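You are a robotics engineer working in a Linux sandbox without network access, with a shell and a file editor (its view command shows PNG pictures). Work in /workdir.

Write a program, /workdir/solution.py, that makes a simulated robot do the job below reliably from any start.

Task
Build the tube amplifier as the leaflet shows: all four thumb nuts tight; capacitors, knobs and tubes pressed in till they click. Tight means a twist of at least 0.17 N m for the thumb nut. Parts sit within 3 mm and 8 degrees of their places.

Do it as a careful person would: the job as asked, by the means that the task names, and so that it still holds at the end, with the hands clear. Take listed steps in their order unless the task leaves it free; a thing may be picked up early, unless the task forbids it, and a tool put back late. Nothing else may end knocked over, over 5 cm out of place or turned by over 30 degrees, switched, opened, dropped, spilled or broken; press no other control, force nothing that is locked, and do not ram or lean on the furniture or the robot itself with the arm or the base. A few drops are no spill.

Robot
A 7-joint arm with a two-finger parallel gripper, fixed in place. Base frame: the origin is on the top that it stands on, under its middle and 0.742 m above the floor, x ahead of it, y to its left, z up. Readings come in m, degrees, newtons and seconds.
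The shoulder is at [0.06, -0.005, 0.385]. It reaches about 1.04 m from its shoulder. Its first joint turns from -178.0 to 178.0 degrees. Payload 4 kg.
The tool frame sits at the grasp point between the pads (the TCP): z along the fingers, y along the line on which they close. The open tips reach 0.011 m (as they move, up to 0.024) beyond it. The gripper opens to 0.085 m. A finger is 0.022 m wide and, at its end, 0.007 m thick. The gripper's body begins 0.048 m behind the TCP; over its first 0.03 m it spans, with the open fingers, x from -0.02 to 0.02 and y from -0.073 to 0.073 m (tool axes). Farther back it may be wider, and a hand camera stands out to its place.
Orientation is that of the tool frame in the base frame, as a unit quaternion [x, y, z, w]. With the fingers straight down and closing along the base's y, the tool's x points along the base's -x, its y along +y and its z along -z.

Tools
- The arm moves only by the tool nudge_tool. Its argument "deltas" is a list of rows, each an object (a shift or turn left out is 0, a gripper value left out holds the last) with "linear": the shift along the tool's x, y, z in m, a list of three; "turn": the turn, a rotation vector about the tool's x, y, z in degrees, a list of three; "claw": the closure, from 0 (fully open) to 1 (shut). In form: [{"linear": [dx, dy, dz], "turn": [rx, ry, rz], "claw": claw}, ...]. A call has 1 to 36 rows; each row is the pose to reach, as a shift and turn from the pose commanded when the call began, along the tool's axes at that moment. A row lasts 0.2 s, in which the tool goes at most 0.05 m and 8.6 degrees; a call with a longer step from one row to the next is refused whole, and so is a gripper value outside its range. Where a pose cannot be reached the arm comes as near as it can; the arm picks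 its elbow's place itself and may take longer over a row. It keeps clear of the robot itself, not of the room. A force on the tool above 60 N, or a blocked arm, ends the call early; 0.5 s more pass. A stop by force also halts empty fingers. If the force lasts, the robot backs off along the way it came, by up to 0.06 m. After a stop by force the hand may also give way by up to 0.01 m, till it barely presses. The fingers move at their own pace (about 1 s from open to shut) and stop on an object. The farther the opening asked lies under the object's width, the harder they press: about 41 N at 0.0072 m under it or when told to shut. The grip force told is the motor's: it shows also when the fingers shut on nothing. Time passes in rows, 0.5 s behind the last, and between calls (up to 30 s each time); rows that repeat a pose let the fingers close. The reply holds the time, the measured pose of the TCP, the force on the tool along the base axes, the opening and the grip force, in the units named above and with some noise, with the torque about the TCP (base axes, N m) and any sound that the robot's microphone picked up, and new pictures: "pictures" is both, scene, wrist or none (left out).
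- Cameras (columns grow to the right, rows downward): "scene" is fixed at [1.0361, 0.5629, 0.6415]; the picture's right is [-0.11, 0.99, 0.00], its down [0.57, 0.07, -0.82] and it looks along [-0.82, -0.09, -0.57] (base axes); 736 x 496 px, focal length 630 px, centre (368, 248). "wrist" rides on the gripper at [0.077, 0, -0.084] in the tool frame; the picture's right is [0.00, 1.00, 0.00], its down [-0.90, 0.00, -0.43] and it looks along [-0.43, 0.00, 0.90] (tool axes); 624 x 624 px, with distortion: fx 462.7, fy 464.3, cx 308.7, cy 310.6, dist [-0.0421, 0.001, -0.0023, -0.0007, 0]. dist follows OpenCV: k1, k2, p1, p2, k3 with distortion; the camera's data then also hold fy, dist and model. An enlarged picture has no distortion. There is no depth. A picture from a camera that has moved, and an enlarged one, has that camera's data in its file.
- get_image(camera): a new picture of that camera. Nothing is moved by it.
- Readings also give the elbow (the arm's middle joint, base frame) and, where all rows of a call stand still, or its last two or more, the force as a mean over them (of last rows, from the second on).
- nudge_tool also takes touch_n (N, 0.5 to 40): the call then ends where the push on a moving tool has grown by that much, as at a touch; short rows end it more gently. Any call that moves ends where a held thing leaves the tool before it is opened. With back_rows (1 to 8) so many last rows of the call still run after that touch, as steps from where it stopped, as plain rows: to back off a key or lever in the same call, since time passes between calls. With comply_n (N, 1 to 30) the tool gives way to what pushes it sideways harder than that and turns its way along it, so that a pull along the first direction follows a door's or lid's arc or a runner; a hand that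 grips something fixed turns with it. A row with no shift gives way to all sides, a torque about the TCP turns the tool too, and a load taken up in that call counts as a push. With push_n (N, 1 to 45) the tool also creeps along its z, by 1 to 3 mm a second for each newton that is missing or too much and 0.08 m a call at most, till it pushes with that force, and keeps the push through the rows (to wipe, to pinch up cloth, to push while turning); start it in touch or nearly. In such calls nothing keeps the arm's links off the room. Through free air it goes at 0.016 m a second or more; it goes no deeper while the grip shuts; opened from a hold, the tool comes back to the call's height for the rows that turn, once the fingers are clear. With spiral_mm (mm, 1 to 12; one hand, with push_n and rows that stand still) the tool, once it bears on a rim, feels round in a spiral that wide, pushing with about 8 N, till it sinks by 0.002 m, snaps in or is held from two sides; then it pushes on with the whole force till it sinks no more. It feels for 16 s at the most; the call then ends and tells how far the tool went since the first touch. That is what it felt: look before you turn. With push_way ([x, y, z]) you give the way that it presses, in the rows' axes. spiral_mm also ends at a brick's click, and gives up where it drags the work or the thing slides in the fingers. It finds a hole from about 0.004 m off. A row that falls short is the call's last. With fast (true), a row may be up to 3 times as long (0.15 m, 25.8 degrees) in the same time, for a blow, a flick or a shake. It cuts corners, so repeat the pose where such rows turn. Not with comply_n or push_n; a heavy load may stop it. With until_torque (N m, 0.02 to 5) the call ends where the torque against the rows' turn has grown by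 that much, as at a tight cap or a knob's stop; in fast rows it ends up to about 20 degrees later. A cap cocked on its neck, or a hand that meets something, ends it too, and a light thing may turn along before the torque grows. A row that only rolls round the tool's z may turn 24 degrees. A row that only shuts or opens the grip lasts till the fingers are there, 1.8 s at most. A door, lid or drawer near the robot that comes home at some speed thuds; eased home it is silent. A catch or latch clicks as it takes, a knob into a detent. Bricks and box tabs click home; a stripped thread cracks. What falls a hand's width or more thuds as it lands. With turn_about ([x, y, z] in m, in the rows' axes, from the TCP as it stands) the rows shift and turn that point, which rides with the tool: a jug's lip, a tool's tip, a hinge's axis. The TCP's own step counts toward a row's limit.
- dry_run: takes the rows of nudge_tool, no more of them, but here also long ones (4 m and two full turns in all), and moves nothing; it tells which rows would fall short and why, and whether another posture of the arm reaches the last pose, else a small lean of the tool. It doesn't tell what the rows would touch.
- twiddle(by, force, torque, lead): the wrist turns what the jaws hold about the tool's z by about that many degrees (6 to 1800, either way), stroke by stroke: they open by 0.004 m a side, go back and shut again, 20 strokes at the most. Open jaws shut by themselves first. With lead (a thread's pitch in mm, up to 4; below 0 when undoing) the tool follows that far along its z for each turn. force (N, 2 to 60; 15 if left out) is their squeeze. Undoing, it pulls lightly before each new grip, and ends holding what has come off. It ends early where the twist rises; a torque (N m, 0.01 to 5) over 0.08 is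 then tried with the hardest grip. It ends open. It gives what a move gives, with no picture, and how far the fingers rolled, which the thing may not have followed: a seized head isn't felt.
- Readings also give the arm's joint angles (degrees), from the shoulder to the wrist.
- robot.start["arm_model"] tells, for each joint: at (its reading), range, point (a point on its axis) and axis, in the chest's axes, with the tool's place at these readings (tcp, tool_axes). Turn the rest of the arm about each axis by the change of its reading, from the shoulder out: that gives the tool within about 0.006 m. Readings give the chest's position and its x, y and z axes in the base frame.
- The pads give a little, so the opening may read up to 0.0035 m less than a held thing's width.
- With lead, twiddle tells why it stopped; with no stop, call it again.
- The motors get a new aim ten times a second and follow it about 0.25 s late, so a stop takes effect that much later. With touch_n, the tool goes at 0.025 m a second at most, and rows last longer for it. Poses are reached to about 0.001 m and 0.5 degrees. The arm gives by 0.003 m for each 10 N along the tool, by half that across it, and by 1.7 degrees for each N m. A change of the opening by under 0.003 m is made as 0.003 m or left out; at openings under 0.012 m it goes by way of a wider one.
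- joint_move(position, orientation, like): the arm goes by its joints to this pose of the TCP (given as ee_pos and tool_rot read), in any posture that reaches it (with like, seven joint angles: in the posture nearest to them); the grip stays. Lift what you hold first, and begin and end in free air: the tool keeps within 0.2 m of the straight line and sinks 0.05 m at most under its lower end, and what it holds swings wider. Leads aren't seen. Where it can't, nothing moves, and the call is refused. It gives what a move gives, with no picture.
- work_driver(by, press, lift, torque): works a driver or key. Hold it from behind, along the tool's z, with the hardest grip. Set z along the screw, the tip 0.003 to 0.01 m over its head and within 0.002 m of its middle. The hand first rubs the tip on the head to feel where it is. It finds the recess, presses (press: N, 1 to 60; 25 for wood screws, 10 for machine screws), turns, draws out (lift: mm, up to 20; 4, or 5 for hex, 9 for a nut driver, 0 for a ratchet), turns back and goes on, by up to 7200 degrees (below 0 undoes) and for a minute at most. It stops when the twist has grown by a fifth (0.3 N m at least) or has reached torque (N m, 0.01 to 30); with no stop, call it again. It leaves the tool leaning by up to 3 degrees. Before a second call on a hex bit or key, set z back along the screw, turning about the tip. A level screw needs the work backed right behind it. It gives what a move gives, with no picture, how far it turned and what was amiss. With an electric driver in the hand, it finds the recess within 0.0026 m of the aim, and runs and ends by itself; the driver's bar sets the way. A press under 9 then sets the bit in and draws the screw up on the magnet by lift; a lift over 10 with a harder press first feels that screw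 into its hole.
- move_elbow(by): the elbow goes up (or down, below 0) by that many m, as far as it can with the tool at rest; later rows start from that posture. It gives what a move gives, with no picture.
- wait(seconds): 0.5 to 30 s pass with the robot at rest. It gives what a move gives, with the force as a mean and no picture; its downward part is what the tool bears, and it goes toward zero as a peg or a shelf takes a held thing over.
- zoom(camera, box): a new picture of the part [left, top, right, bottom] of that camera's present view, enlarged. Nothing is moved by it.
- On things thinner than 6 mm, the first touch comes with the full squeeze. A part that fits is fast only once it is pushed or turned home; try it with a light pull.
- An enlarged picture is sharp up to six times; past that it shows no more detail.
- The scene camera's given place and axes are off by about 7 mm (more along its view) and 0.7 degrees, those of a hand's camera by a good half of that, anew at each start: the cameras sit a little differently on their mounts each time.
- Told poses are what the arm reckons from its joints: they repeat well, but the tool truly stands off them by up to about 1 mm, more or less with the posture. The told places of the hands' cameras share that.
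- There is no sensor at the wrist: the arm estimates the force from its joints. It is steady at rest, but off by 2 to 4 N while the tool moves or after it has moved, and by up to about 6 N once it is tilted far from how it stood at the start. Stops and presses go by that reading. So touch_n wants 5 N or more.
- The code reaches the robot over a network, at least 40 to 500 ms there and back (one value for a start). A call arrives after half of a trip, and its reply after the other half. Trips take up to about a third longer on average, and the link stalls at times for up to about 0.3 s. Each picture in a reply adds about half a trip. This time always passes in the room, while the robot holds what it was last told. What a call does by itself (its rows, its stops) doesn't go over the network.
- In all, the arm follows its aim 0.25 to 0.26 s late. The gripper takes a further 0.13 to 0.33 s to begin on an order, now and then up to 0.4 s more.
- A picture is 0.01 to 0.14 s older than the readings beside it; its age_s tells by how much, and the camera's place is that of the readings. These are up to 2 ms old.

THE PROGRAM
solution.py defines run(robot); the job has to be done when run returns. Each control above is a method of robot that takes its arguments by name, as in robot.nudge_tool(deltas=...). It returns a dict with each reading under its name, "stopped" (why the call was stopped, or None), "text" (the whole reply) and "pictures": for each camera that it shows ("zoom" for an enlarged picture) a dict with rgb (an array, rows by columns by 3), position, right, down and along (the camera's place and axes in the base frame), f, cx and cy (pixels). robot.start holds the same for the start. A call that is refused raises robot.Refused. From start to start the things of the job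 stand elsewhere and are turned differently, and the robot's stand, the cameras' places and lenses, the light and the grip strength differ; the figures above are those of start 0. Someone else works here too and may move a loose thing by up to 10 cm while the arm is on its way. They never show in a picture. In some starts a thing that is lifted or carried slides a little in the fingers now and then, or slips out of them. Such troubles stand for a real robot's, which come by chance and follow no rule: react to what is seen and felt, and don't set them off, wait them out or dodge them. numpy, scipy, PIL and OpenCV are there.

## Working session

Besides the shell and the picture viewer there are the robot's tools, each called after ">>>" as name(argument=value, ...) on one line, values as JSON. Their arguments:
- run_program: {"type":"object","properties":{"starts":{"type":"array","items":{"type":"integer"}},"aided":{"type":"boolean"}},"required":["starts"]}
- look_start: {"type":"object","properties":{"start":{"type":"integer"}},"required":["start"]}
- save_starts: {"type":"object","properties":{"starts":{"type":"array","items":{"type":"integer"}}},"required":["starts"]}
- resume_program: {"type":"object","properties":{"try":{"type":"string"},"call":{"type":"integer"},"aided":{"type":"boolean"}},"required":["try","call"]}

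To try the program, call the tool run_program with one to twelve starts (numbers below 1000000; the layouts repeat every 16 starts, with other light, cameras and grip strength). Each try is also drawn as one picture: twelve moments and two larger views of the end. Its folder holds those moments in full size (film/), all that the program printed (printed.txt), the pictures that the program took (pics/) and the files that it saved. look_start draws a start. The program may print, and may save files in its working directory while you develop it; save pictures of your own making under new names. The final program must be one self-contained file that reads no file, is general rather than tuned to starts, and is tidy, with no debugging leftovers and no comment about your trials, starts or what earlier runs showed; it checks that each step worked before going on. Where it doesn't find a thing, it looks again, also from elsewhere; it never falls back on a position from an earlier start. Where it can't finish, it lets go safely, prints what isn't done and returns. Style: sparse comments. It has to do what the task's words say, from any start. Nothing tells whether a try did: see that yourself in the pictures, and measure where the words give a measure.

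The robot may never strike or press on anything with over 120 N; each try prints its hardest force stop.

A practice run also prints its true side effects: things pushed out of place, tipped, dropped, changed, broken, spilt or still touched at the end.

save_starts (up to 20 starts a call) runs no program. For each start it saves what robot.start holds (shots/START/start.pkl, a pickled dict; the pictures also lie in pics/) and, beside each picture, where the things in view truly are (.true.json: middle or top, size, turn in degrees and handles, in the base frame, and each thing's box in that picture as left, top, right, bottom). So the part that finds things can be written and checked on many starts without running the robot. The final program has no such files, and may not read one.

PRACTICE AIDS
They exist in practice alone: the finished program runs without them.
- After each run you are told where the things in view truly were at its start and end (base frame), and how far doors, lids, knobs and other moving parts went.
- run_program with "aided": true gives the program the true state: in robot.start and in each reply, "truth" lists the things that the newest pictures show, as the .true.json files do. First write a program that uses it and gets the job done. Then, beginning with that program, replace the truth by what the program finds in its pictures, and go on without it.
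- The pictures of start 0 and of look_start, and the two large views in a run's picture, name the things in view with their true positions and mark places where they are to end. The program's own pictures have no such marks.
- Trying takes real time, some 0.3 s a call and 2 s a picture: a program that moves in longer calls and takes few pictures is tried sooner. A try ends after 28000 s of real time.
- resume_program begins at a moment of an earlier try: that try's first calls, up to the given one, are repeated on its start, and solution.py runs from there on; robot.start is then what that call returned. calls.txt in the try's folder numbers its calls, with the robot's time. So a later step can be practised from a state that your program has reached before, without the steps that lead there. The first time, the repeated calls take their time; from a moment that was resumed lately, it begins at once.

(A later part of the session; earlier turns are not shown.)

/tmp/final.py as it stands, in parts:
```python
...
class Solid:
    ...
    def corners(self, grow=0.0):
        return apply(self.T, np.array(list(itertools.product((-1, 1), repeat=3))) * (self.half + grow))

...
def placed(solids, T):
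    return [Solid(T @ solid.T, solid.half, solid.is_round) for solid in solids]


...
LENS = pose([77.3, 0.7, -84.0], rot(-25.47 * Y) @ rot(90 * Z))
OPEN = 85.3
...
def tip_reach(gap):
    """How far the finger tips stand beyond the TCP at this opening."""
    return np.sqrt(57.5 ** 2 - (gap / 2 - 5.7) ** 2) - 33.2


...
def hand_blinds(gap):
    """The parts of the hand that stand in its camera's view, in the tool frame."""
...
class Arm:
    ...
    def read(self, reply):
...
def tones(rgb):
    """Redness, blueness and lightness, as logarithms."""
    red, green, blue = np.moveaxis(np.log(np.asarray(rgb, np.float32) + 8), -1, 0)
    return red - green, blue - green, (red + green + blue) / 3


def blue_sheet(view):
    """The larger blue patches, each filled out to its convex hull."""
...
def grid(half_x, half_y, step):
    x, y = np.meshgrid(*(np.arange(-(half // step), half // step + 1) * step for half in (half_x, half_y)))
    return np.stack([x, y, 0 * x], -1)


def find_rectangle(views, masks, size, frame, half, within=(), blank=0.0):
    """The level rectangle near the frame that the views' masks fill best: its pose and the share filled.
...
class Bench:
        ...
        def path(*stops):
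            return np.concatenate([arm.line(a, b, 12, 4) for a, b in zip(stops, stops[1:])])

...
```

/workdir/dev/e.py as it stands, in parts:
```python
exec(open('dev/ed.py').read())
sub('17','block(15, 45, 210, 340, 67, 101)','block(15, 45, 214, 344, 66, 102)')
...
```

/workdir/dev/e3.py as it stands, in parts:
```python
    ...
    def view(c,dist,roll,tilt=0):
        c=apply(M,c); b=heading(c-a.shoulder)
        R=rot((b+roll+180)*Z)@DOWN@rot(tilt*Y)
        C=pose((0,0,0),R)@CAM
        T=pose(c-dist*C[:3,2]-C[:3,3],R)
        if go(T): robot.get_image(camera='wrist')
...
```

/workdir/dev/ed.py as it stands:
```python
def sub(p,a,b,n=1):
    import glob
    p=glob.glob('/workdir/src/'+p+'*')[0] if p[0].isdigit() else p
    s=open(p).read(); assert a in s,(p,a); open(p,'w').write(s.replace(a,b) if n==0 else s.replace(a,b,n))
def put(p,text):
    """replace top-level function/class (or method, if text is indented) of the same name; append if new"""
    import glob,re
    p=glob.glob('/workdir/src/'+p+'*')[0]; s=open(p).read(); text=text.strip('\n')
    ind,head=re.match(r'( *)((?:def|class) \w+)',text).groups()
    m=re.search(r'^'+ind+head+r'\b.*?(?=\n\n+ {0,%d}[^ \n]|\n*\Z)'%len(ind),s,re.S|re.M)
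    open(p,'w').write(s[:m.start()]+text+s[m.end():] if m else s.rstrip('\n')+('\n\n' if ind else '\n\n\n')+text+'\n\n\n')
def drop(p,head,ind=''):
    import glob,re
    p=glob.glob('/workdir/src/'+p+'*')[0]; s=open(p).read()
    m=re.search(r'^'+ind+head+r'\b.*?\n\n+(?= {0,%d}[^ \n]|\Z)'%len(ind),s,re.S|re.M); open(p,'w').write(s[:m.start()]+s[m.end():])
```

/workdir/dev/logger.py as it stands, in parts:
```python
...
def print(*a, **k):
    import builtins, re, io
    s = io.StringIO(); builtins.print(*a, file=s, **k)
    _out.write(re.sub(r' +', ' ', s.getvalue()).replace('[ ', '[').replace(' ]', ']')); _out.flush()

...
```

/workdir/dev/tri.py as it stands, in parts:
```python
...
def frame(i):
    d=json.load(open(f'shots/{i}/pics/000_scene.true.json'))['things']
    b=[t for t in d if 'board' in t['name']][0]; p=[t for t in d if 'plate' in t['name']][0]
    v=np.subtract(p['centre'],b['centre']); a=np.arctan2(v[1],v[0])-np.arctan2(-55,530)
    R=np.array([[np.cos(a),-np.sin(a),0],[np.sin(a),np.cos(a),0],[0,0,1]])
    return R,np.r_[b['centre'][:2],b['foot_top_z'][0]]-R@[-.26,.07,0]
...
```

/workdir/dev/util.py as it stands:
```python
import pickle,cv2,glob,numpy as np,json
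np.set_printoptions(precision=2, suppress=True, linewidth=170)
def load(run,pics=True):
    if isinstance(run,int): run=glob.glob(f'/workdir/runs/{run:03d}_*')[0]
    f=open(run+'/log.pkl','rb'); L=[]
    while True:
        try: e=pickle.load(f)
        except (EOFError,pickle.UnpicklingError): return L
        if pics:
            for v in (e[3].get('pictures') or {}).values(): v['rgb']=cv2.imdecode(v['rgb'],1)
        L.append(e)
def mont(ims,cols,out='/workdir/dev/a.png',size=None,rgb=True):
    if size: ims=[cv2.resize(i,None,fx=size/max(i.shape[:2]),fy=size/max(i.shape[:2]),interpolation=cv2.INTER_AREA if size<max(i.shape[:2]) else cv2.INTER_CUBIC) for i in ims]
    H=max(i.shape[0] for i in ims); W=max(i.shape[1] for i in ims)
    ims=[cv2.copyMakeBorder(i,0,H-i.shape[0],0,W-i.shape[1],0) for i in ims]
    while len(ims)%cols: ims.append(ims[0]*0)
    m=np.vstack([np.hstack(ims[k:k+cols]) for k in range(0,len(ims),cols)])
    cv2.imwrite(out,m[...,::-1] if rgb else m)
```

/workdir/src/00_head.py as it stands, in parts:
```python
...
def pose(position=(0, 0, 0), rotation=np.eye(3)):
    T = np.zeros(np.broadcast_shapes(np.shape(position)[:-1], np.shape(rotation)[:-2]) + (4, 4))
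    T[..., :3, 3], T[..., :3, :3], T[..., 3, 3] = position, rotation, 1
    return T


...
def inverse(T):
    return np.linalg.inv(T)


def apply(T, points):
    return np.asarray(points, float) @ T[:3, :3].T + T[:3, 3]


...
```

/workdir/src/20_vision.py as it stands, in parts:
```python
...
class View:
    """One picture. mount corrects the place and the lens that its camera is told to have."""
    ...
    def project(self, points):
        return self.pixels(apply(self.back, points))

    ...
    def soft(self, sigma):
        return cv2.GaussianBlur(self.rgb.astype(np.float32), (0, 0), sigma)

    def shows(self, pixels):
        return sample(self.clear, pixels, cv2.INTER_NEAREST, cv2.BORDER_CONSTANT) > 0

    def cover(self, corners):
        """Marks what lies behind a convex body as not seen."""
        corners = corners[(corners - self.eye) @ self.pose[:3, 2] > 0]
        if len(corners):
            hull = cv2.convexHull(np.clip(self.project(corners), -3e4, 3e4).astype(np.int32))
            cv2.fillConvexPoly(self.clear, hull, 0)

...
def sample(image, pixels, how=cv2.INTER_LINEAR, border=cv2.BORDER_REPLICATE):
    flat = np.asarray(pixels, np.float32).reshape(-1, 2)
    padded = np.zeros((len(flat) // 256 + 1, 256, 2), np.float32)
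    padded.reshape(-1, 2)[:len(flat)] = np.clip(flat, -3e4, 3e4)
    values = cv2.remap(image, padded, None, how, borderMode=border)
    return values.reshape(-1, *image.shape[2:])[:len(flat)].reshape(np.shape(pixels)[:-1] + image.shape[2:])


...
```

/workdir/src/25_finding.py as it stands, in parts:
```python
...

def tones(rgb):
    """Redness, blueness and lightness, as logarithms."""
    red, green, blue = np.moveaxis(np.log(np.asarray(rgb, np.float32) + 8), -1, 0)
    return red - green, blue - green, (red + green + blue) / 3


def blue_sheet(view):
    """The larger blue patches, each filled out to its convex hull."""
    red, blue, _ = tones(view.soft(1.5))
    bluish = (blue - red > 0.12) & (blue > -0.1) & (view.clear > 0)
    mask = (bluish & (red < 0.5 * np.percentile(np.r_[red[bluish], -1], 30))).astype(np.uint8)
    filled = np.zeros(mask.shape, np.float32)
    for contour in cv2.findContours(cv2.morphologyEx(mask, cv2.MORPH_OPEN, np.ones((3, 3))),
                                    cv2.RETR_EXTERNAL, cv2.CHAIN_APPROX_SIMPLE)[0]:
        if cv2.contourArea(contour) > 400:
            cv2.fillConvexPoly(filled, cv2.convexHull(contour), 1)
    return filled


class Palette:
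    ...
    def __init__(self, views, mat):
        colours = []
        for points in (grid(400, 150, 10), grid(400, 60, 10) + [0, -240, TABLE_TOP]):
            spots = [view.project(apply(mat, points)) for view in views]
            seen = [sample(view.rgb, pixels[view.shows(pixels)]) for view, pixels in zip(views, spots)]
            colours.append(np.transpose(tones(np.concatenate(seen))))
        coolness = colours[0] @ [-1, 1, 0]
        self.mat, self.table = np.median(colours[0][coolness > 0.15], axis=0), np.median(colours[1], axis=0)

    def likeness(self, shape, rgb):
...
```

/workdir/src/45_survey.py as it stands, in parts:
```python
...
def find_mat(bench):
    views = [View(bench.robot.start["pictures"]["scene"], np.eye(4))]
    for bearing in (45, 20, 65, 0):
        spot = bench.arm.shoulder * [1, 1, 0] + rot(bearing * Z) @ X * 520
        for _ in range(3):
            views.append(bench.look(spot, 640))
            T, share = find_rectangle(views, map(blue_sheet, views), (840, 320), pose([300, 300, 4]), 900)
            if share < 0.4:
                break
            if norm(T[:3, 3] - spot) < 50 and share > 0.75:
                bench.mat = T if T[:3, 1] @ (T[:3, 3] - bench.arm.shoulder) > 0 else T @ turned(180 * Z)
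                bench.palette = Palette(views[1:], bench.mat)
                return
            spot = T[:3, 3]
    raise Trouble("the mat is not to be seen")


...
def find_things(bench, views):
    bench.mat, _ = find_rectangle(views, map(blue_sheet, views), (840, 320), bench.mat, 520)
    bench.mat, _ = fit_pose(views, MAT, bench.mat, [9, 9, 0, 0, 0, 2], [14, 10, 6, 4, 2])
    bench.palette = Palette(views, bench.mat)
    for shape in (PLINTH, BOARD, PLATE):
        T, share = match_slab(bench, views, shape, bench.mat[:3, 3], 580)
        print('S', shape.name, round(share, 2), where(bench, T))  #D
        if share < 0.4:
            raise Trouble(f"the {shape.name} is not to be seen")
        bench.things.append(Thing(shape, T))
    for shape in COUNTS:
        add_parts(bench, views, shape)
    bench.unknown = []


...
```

```bash
cd /workdir; export OMP_NUM_THREADS=1; cat > dev/cast.py <<'E'
# colour statistics of the first zoom pictures of all runs
from env import *
import glob,json,os,pickle
from tri import frame
def load_pic(f):
    p=json.load(open(f[:-3]+'json')); p['rgb']=cv2.imread(f)[...,::-1].copy(); return p
def mat_of(n):
    R,t=frame(n%16); return pose(1000*np.array(t),R)
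PADS=np.array([[11,s*(OPEN/2+4),tip_reach(OPEN)-z] for s in(-1,1) for z in range(10,32,2)])
def stats(f,n):
    v=View(load_pic(f),np.eye(4)); tool=v.told@inverse(LENS)
    for s in placed(hand_blinds(OPEN),tool): v.cover(s.corners(10))
    out=[]
    for pts in (np.array([[x,y,0] for x in range(-400,400,10) for y in(-140,-125,-110)]),grid(300,40,10).reshape(-1,3)+[50,-240,-9]):
        px=v.project(apply(mat_of(n),pts)); px=px[v.shows(px)]
        out+=list(np.median(np.transpose(tones(sample(v.soft(1.5),px))),0)) if len(px)>10 else [np.nan]*3
    out+=list(np.median(np.transpose(tones(sample(v.soft(1.5),v.project(apply(tool,PADS))))),0))
    return out
if __name__=='__main__':
    rows={}
    for d in sorted(glob.glob('/workdir/runs/*_start*')):
        n=int(d.split('start')[-1]); z=sorted(glob.glob(d+'/pics/00[1-9]_zoom.png'))
        if int(d.split('/')[-1][:3])>=18 and z and os.path.exists(d+'/pics/000_wrist.png'): rows[n]=stats(z[0],n)+stats(d+'/pics/000_wrist.png',n)
    N=np.array(list(rows)); A=np.array(list(rows.values())); pickle.dump((N,A),open('/workdir/dev/cast.pkl','wb'))
    import builtins; P=builtins.print
    P(len(N)); P('mean',np.nanmean(A,0).round(2)); P('std',np.nanstd(A,0).round(2)); P('min',np.nanmin(A,0).round(2)); P('max',np.nanmax(A,0).round(2))
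    for name,D in (('mat-pad',A[:,0:3]-A[:,6:9]),('table-pad',A[:,3:6]-A[:,6:9]),('mat-table',A[:,0:3]-A[:,3:6]),('zoom-wrist table',A[:,3:6]-A[:,12:15])):
        P(name,np.nanmean(D,0).round(2),np.nanstd(D,0).round(2),np.nanmin(D,0).round(2),np.nanmax(D,0).round(2))
    for k in np.argsort(A[:,1]-A[:,0])[:6]: P(N[k],A[k,:9].round(2))
E
python3 dev/cast.py 2>&1 | tail -20
```

```text
133
mean [-0.36  0.19  4.73  0.16 -0.42  5.06  0.06 -0.22  3.98 -0.37  0.2   4.73  0.16 -0.41  5.07  0.04 -0.16  4.12]
std [0.09 0.08 0.13 0.09 0.16 0.14 0.09 0.19 0.5  0.09 0.08 0.14 0.09 0.18 0.16 0.08 0.14 0.45]
min [-0.6  -0.07  4.36 -0.06 -0.8   4.66 -0.19 -0.67  2.91 -0.67 -0.11  4.35 -0.02 -0.96  4.69 -0.17 -0.59  2.99]
max [ 0.02  0.37  5.09  0.58 -0.12  5.41  0.41  0.07  5.11 -0.04  0.41  5.11  0.6  -0.1   5.44  0.38  0.06  4.9 ]
mat-pad [-0.43  0.41  0.76] [0.09 0.19 0.48] [-0.64  0.14 -0.29] [-0.11  0.88  1.75]
table-pad [ 0.1  -0.2   1.09] [0.09 0.21 0.49] [-0.18 -0.66  0.12] [0.35 0.42 2.1 ]
mat-table [-0.53  0.61 -0.33] [0.08 0.16 0.14] [-0.75  0.28 -0.58] [-0.2   1.01 -0.02]
zoom-wrist table [ 0.   -0.01 -0.02] [0.06 0.09 0.07] [-0.16 -0.21 -0.21] [0.17 0.29 0.13]
4801 [-0.04 -0.07  4.67  0.58 -0.57  4.94  0.41 -0.32  4.12]
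207 [ 0.02  0.03  4.63  0.23 -0.28  5.13  0.14 -0.19  4.23]
485 [-0.24  0.01  4.72  0.2  -0.33  5.26  0.21 -0.53  3.42]
124 [-0.18  0.1   4.97  0.19 -0.57  5.25  0.13 -0.12  4.67]
3 [-0.27  0.03  4.68  0.31 -0.49  4.96  0.11 -0.28  4.  ]
76 [-0.23  0.13  4.59  0.18 -0.7   4.82  0.22 -0.56  3.04]
```

```bash
cd /workdir; export OMP_NUM_THREADS=1; cat > dev/cast2.py <<'E'
from cast import *
import builtins; P=builtins.print
rows={}
for d in glob.glob('/workdir/shots/*'):
    n=int(d.split('/')[-1]); f=d+'/pics/000_wrist.png'
    g=cv2.imread(f)[...,1].astype(np.float32); hp=g-cv2.GaussianBlur(g,(0,0),1.2)
    a,b=(np.percentile(np.hypot(cv2.Sobel(h,-1,1,0),cv2.Sobel(h,-1,0,1)),99.5) for h in (g,cv2.GaussianBlur(g,(0,0),2.5)))
    rows[n]=stats(f,n)[:6]+[np.median(np.abs(hp))*1.48,a/b]
N=np.array(list(rows)); A=np.array(list(rows.values())); Zs=(A-np.nanmedian(A,0))/np.nanstd(A,0)
P(len(N),np.nanmedian(A,0).round(2),np.nanstd(A,0).round(2))
for k in np.argsort(-np.nanmax(np.abs(Zs),1))[:14]: P(N[k],A[k].round(2),np.nanargmax(np.abs(Zs[k])),np.nanmax(np.abs(Zs[k])).round(1))
E
python3 dev/cast2.py; cat dev/surv.py; python3 - <<'E'
import pickle; N,A=pickle.load(open('/workdir/dev/cast.pkl','rb')); print(sorted(N[N<1200].tolist()))
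E
```

```text
206 [-0.36  0.18  4.72  0.17 -0.35  5.07  1.39  2.62] [0.11 0.08 0.13 0.07 0.15 0.14 0.45 0.33]
239 [ 0.35 -0.25  4.39   nan   nan   nan  1.68  2.6 ] 0 6.3
303 [ 0.24 -0.27  4.36  0.2  -0.27  5.22  1.95  2.54] 1 5.4
7 [-0.24  0.14  5.24   nan   nan   nan  1.26  3.05] 2 3.8
3 [-0.18  0.16  4.67  0.42 -0.38  5.01  1.4   3.29] 3 3.5
318 [-0.37 -0.    4.62  0.12 -0.81  4.99  2.23  2.49] 4 3.1
320 [-0.29  0.06  4.9   0.13 -0.8   5.21  1.98  2.28] 4 3.0
254 [-0.44  0.3   5.11  0.05 -0.58  5.24  1.35  2.98] 2 2.9
347 [-0.67  0.16  4.65   nan   nan   nan  1.27  2.86] 0 2.7
274 [-0.47  0.19  4.77  0.06 -0.37  5.05  2.61  2.73] 6 2.7
253 [-0.63  0.22  4.36   nan   nan   nan  1.62  3.01] 2 2.7
246 [-0.34  0.16  4.74  0.12 -0.75  4.87  0.92  2.49] 4 2.7
7018 [-0.36  0.25  4.67  0.15 -0.23  5.14  1.64  1.76] 7 2.6
17 [-0.31  0.25  5.02  0.12 -0.16  5.44  1.28  2.43] 5 2.6
329 [-0.59  0.27  4.38   nan   nan   nan  1.4   2.38] 2 2.6
# offline replay of the survey on logged wide views
from fake import *
import env
for k in ('where','off','R'): setattr(env,k,globals()[k])
env.print=lambda *a,**k:0
for run in sorted(sum((glob.glob('runs/'+a) for a in sys.argv[1:]),[])):
    L=load(run); f=Fake(0); f.start=L[0][3]; b=Bench(f); M=true_frame(f); b.mat=M.copy()
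    first=notes(L,'state')[0][0]; V=views_of(L)
    wide=[V[e[0]] for e in L if e[1]=='zoom' and e[2]['box']==[0,0,624,624] and e[0]<=first][-15:]
    it=iter(wide)
    def look(*a,**k):
        v=next(it); v.remount(np.eye(4) if b.mount is None else b.mount); return v
    b.look=look; env.find_mat=lambda b:vars(b).update(palette=Palette(wide[-9:],M),mat=M.copy()); env.feel_height=lambda b:M[2,3]-b.mat[2,3]; env.close_views=lambda *a,**k:[]
    o=[]
    def add(b,views,sh):
        F=[match_near(b,views,sh,p,12-sh.core) for p in blobs(b,views,sh,False)[:COUNTS[sh]+7]]; s=''
        P=[1000*np.array(t['centre']) for t in f.start['truth'] if KIND.get(t['name']) is sh]
        good=[k for k,(sc,T) in enumerate(F) if T is not None and (norm(P-T[:3,3]).min()<5 or sh is KNOB and sc>.45)]
        o.append(sh.name[-4:]+':'+','.join(f'{k}/{F[k][0]*100:.0f}' for k in good)+f' x{100*max([F[k][0] for k in range(len(F)) if k not in good]+[0]):.0f}')
        for k in good: b.things.append(Thing(sh,F[k][1]))
    env.add_parts=add; survey(b,0); E=inverse(M)@b.mat
    print(run[5:],E[:2,3].round(1),heading(E[:3,0]).round(2),[round(float(norm((t.T-true_pose(f.start,t.shape.name))[:3,3])),1) for t in b.things[:3]],*o)
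[3, 8, 14, 64, 66, 67, 68, 69, 70, 71, 73, 74, 75, 76, 77, 78, 79, 80, 81, 82, 83, 84, 85, 86, 88, 89, 93, 96, 97, 98, 103, 104, 106, 107, 109, 115, 116, 117, 118, 121, 124, 126, 127, 207, 214, 215, 217, 237, 244, 254, 263, 276, 309, 316, 318, 326, 347, 349, 400, 417, 434, 451, 468, 485, 502, 519, 538, 555, 573, 591, 616, 633, 652, 670, 1005, 1021, 1037, 1053, 1069, 1090, 1093, 1097, 1102]
```

```bash
cd /workdir; export OMP_NUM_THREADS=1; python3 - <<'E'
exec(open('dev/ed.py').read())
sub('25','def tones(rgb):','MAT_HUE = (-0.36, 0.19)\nCASTS = [(0, 0), (0.25, -0.2), (0.25, 0.1), (-0.1, -0.25)]\n\n\ndef tones(rgb):')
sub('25','''def blue_sheet(view):
    """The larger blue patches, each filled out to its convex hull."""
    red, blue, _ = tones(view.soft(1.5))
''','''def blue_sheet(view, cast):
    """The larger patches that are blue without that colour cast, each filled out to its convex hull."""
    red, blue = (tone - part for tone, part in zip(tones(view.soft(1.5)), cast))
''')
sub('25','''        self.mat, self.table = np.median(colours[0][coolness > 0.15], axis=0), np.median(colours[1], axis=0)
''','''        bare = coolness > np.percentile(coolness, 80) - 0.4
        self.mat, self.table = np.median(colours[0][bare], axis=0), np.median(colours[1], axis=0)
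''')
sub('45','    for bearing in (45, 20, 65, 0):','    for cast, bearing in itertools.product(CASTS, (45, 20, 65, 0)):')
sub('45','''            T, share = find_rectangle(views, map(blue_sheet, views), (840, 320), pose([300, 300, 4]), 900)
''','''            masks = [blue_sheet(view, cast) for view in views]
            T, share = find_rectangle(views, masks, (840, 320), pose([300, 300, 4]), 900)
''')
sub('45','''    bench.mat, _ = find_rectangle(views, map(blue_sheet, views), (840, 320), bench.mat, 520)
''','''    masks = [blue_sheet(view, bench.palette.mat[:2] - MAT_HUE) for view in views]
    bench.mat, _ = find_rectangle(views, masks, (840, 320), bench.mat, 520)
''')
s=open('dev/surv.py').read()
if 'GAIN' not in s:
    s=s.replace("    it=iter(wide)\n","    it=iter(wide)\n    import os\n    for v in wide: v.rgb=np.clip(v.rgb*np.exp(eval(os.environ.get('GAIN','0'))),0,255).astype(np.uint8)\n")
    open('dev/surv.py','w').write(s)
E
(python3 dev/surv.py '051_start20[1-4]*' '041_*' 2>&1 | cut -c1-230 > dev/o1.txt) &
(for g in '(.2,-.12,-.36)' '(-.2,.1,.36)'; do echo $g; GAIN=$g python3 dev/surv.py '051_start20[12]*' 2>&1 | cut -c1-230; done > dev/o2.txt); wait; cat dev/o1.txt dev/o2.txt
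```

```text
Traceback (most recent call last):
  File "/workdir/dev/surv.py", line 7, in <module>
    L=load(run); f=Fake(0); f.start=L[0][3]; b=Bench(f); M=true_frame(f); b.mat=M.copy()
                                                           ~~~~~~~~~~^^^
  File "<string>", line 22, in true_frame
KeyError: 'truth'
(.2,-.12,-.36)
051_start2011 [0.1 0.6] -0.01 [0.9, 0.5, 0.3] itor:0/64,1/56 x0 nut:0/76,1/78,2/76,3/75 x32 knob:0/75,1/77,2/77 x43 tube:2/53,3/36 x22 acer:0/80,1/81,4/69,5/81,6/80,7/72 x20
051_start2013 [1.9 -0.] -0.01 [1.3, 1.3, 1.5] itor:0/58,1/58 x0 nut:0/73,1/78,2/75,3/73 x46 knob:0/77,1/74,2/73 x39 tube:2/57,3/48 x34 acer:0/81,1/82,5/72,7/71,8/81,10/82 x36
Traceback (most recent call last):
  File "/workdir/dev/surv.py", line 23, in <module>
    env.add_parts=add; survey(b,0); E=inverse(M)@b.mat
                       ~~~~~~^^^^^
  File "ALL", line 1536, in survey
  File "ALL", line 1509, in overview
  File "/workdir/dev/surv.py", line 14, in look
    v=next(it); v.remount(np.eye(4) if b.mount is None else b.mount); return v
StopIteration
(-.2,.1,.36)
051_start2011 [-0.3 0.3] 0.01 [0.8, 0.5, 0.3] itor:0/69,1/61 x0 nut:0/75,1/75,2/77,3/75 x32 knob:0/71,1/77,2/76 x39 tube:2/52,3/36 x23 acer:0/77,1/76,4/66,5/77,6/76,7/69 x26
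051_start2013 [1.9 -0.3] 0.0 [1.4, 1.3, 1.4] itor:0/65,1/64 x0 nut:0/78,1/72,2/74,3/73 x29 knob:0/77,1/74,2/73 x41 tube:2/56,3/47 x38 acer:0/79,1/81,7/70,8/72,9/79,10/81 x36
Traceback (most recent call last):
  File "/workdir/dev/surv.py", line 23, in <module>
    env.add_parts=add; survey(b,0); E=inverse(M)@b.mat
                       ~~~~~~^^^^^
  File "ALL", line 1536, in survey
  File "ALL", line 1509, in overview
  File "/workdir/dev/surv.py", line 14, in look
    v=next(it); v.remount(np.eye(4) if b.mount is None else b.mount); return v
StopIteration
```

```bash
cd /workdir; head -3 runs/051_start2027/out.txt | cut -c1-150; python3 dev/final.py && cp solution.py bak/final_v4.py && rm -rf bak/src_ctx8b && cp -r src bak/src_ctx8b; diff bak/final_v3.py solution.py | grep -c '^[<>]'
```

```text
 JOINTS 1 [37. 35. -50. 131. 21. 17. 135.] STATE noway17 call 17
look there is no free way
S plinth 0.98 [0.2 -10. -0.] t0 h-0.0
unused top ['run']
unused local guess_poses {'score'}
unused def run
unused attrs set()
1978 lines
21
```

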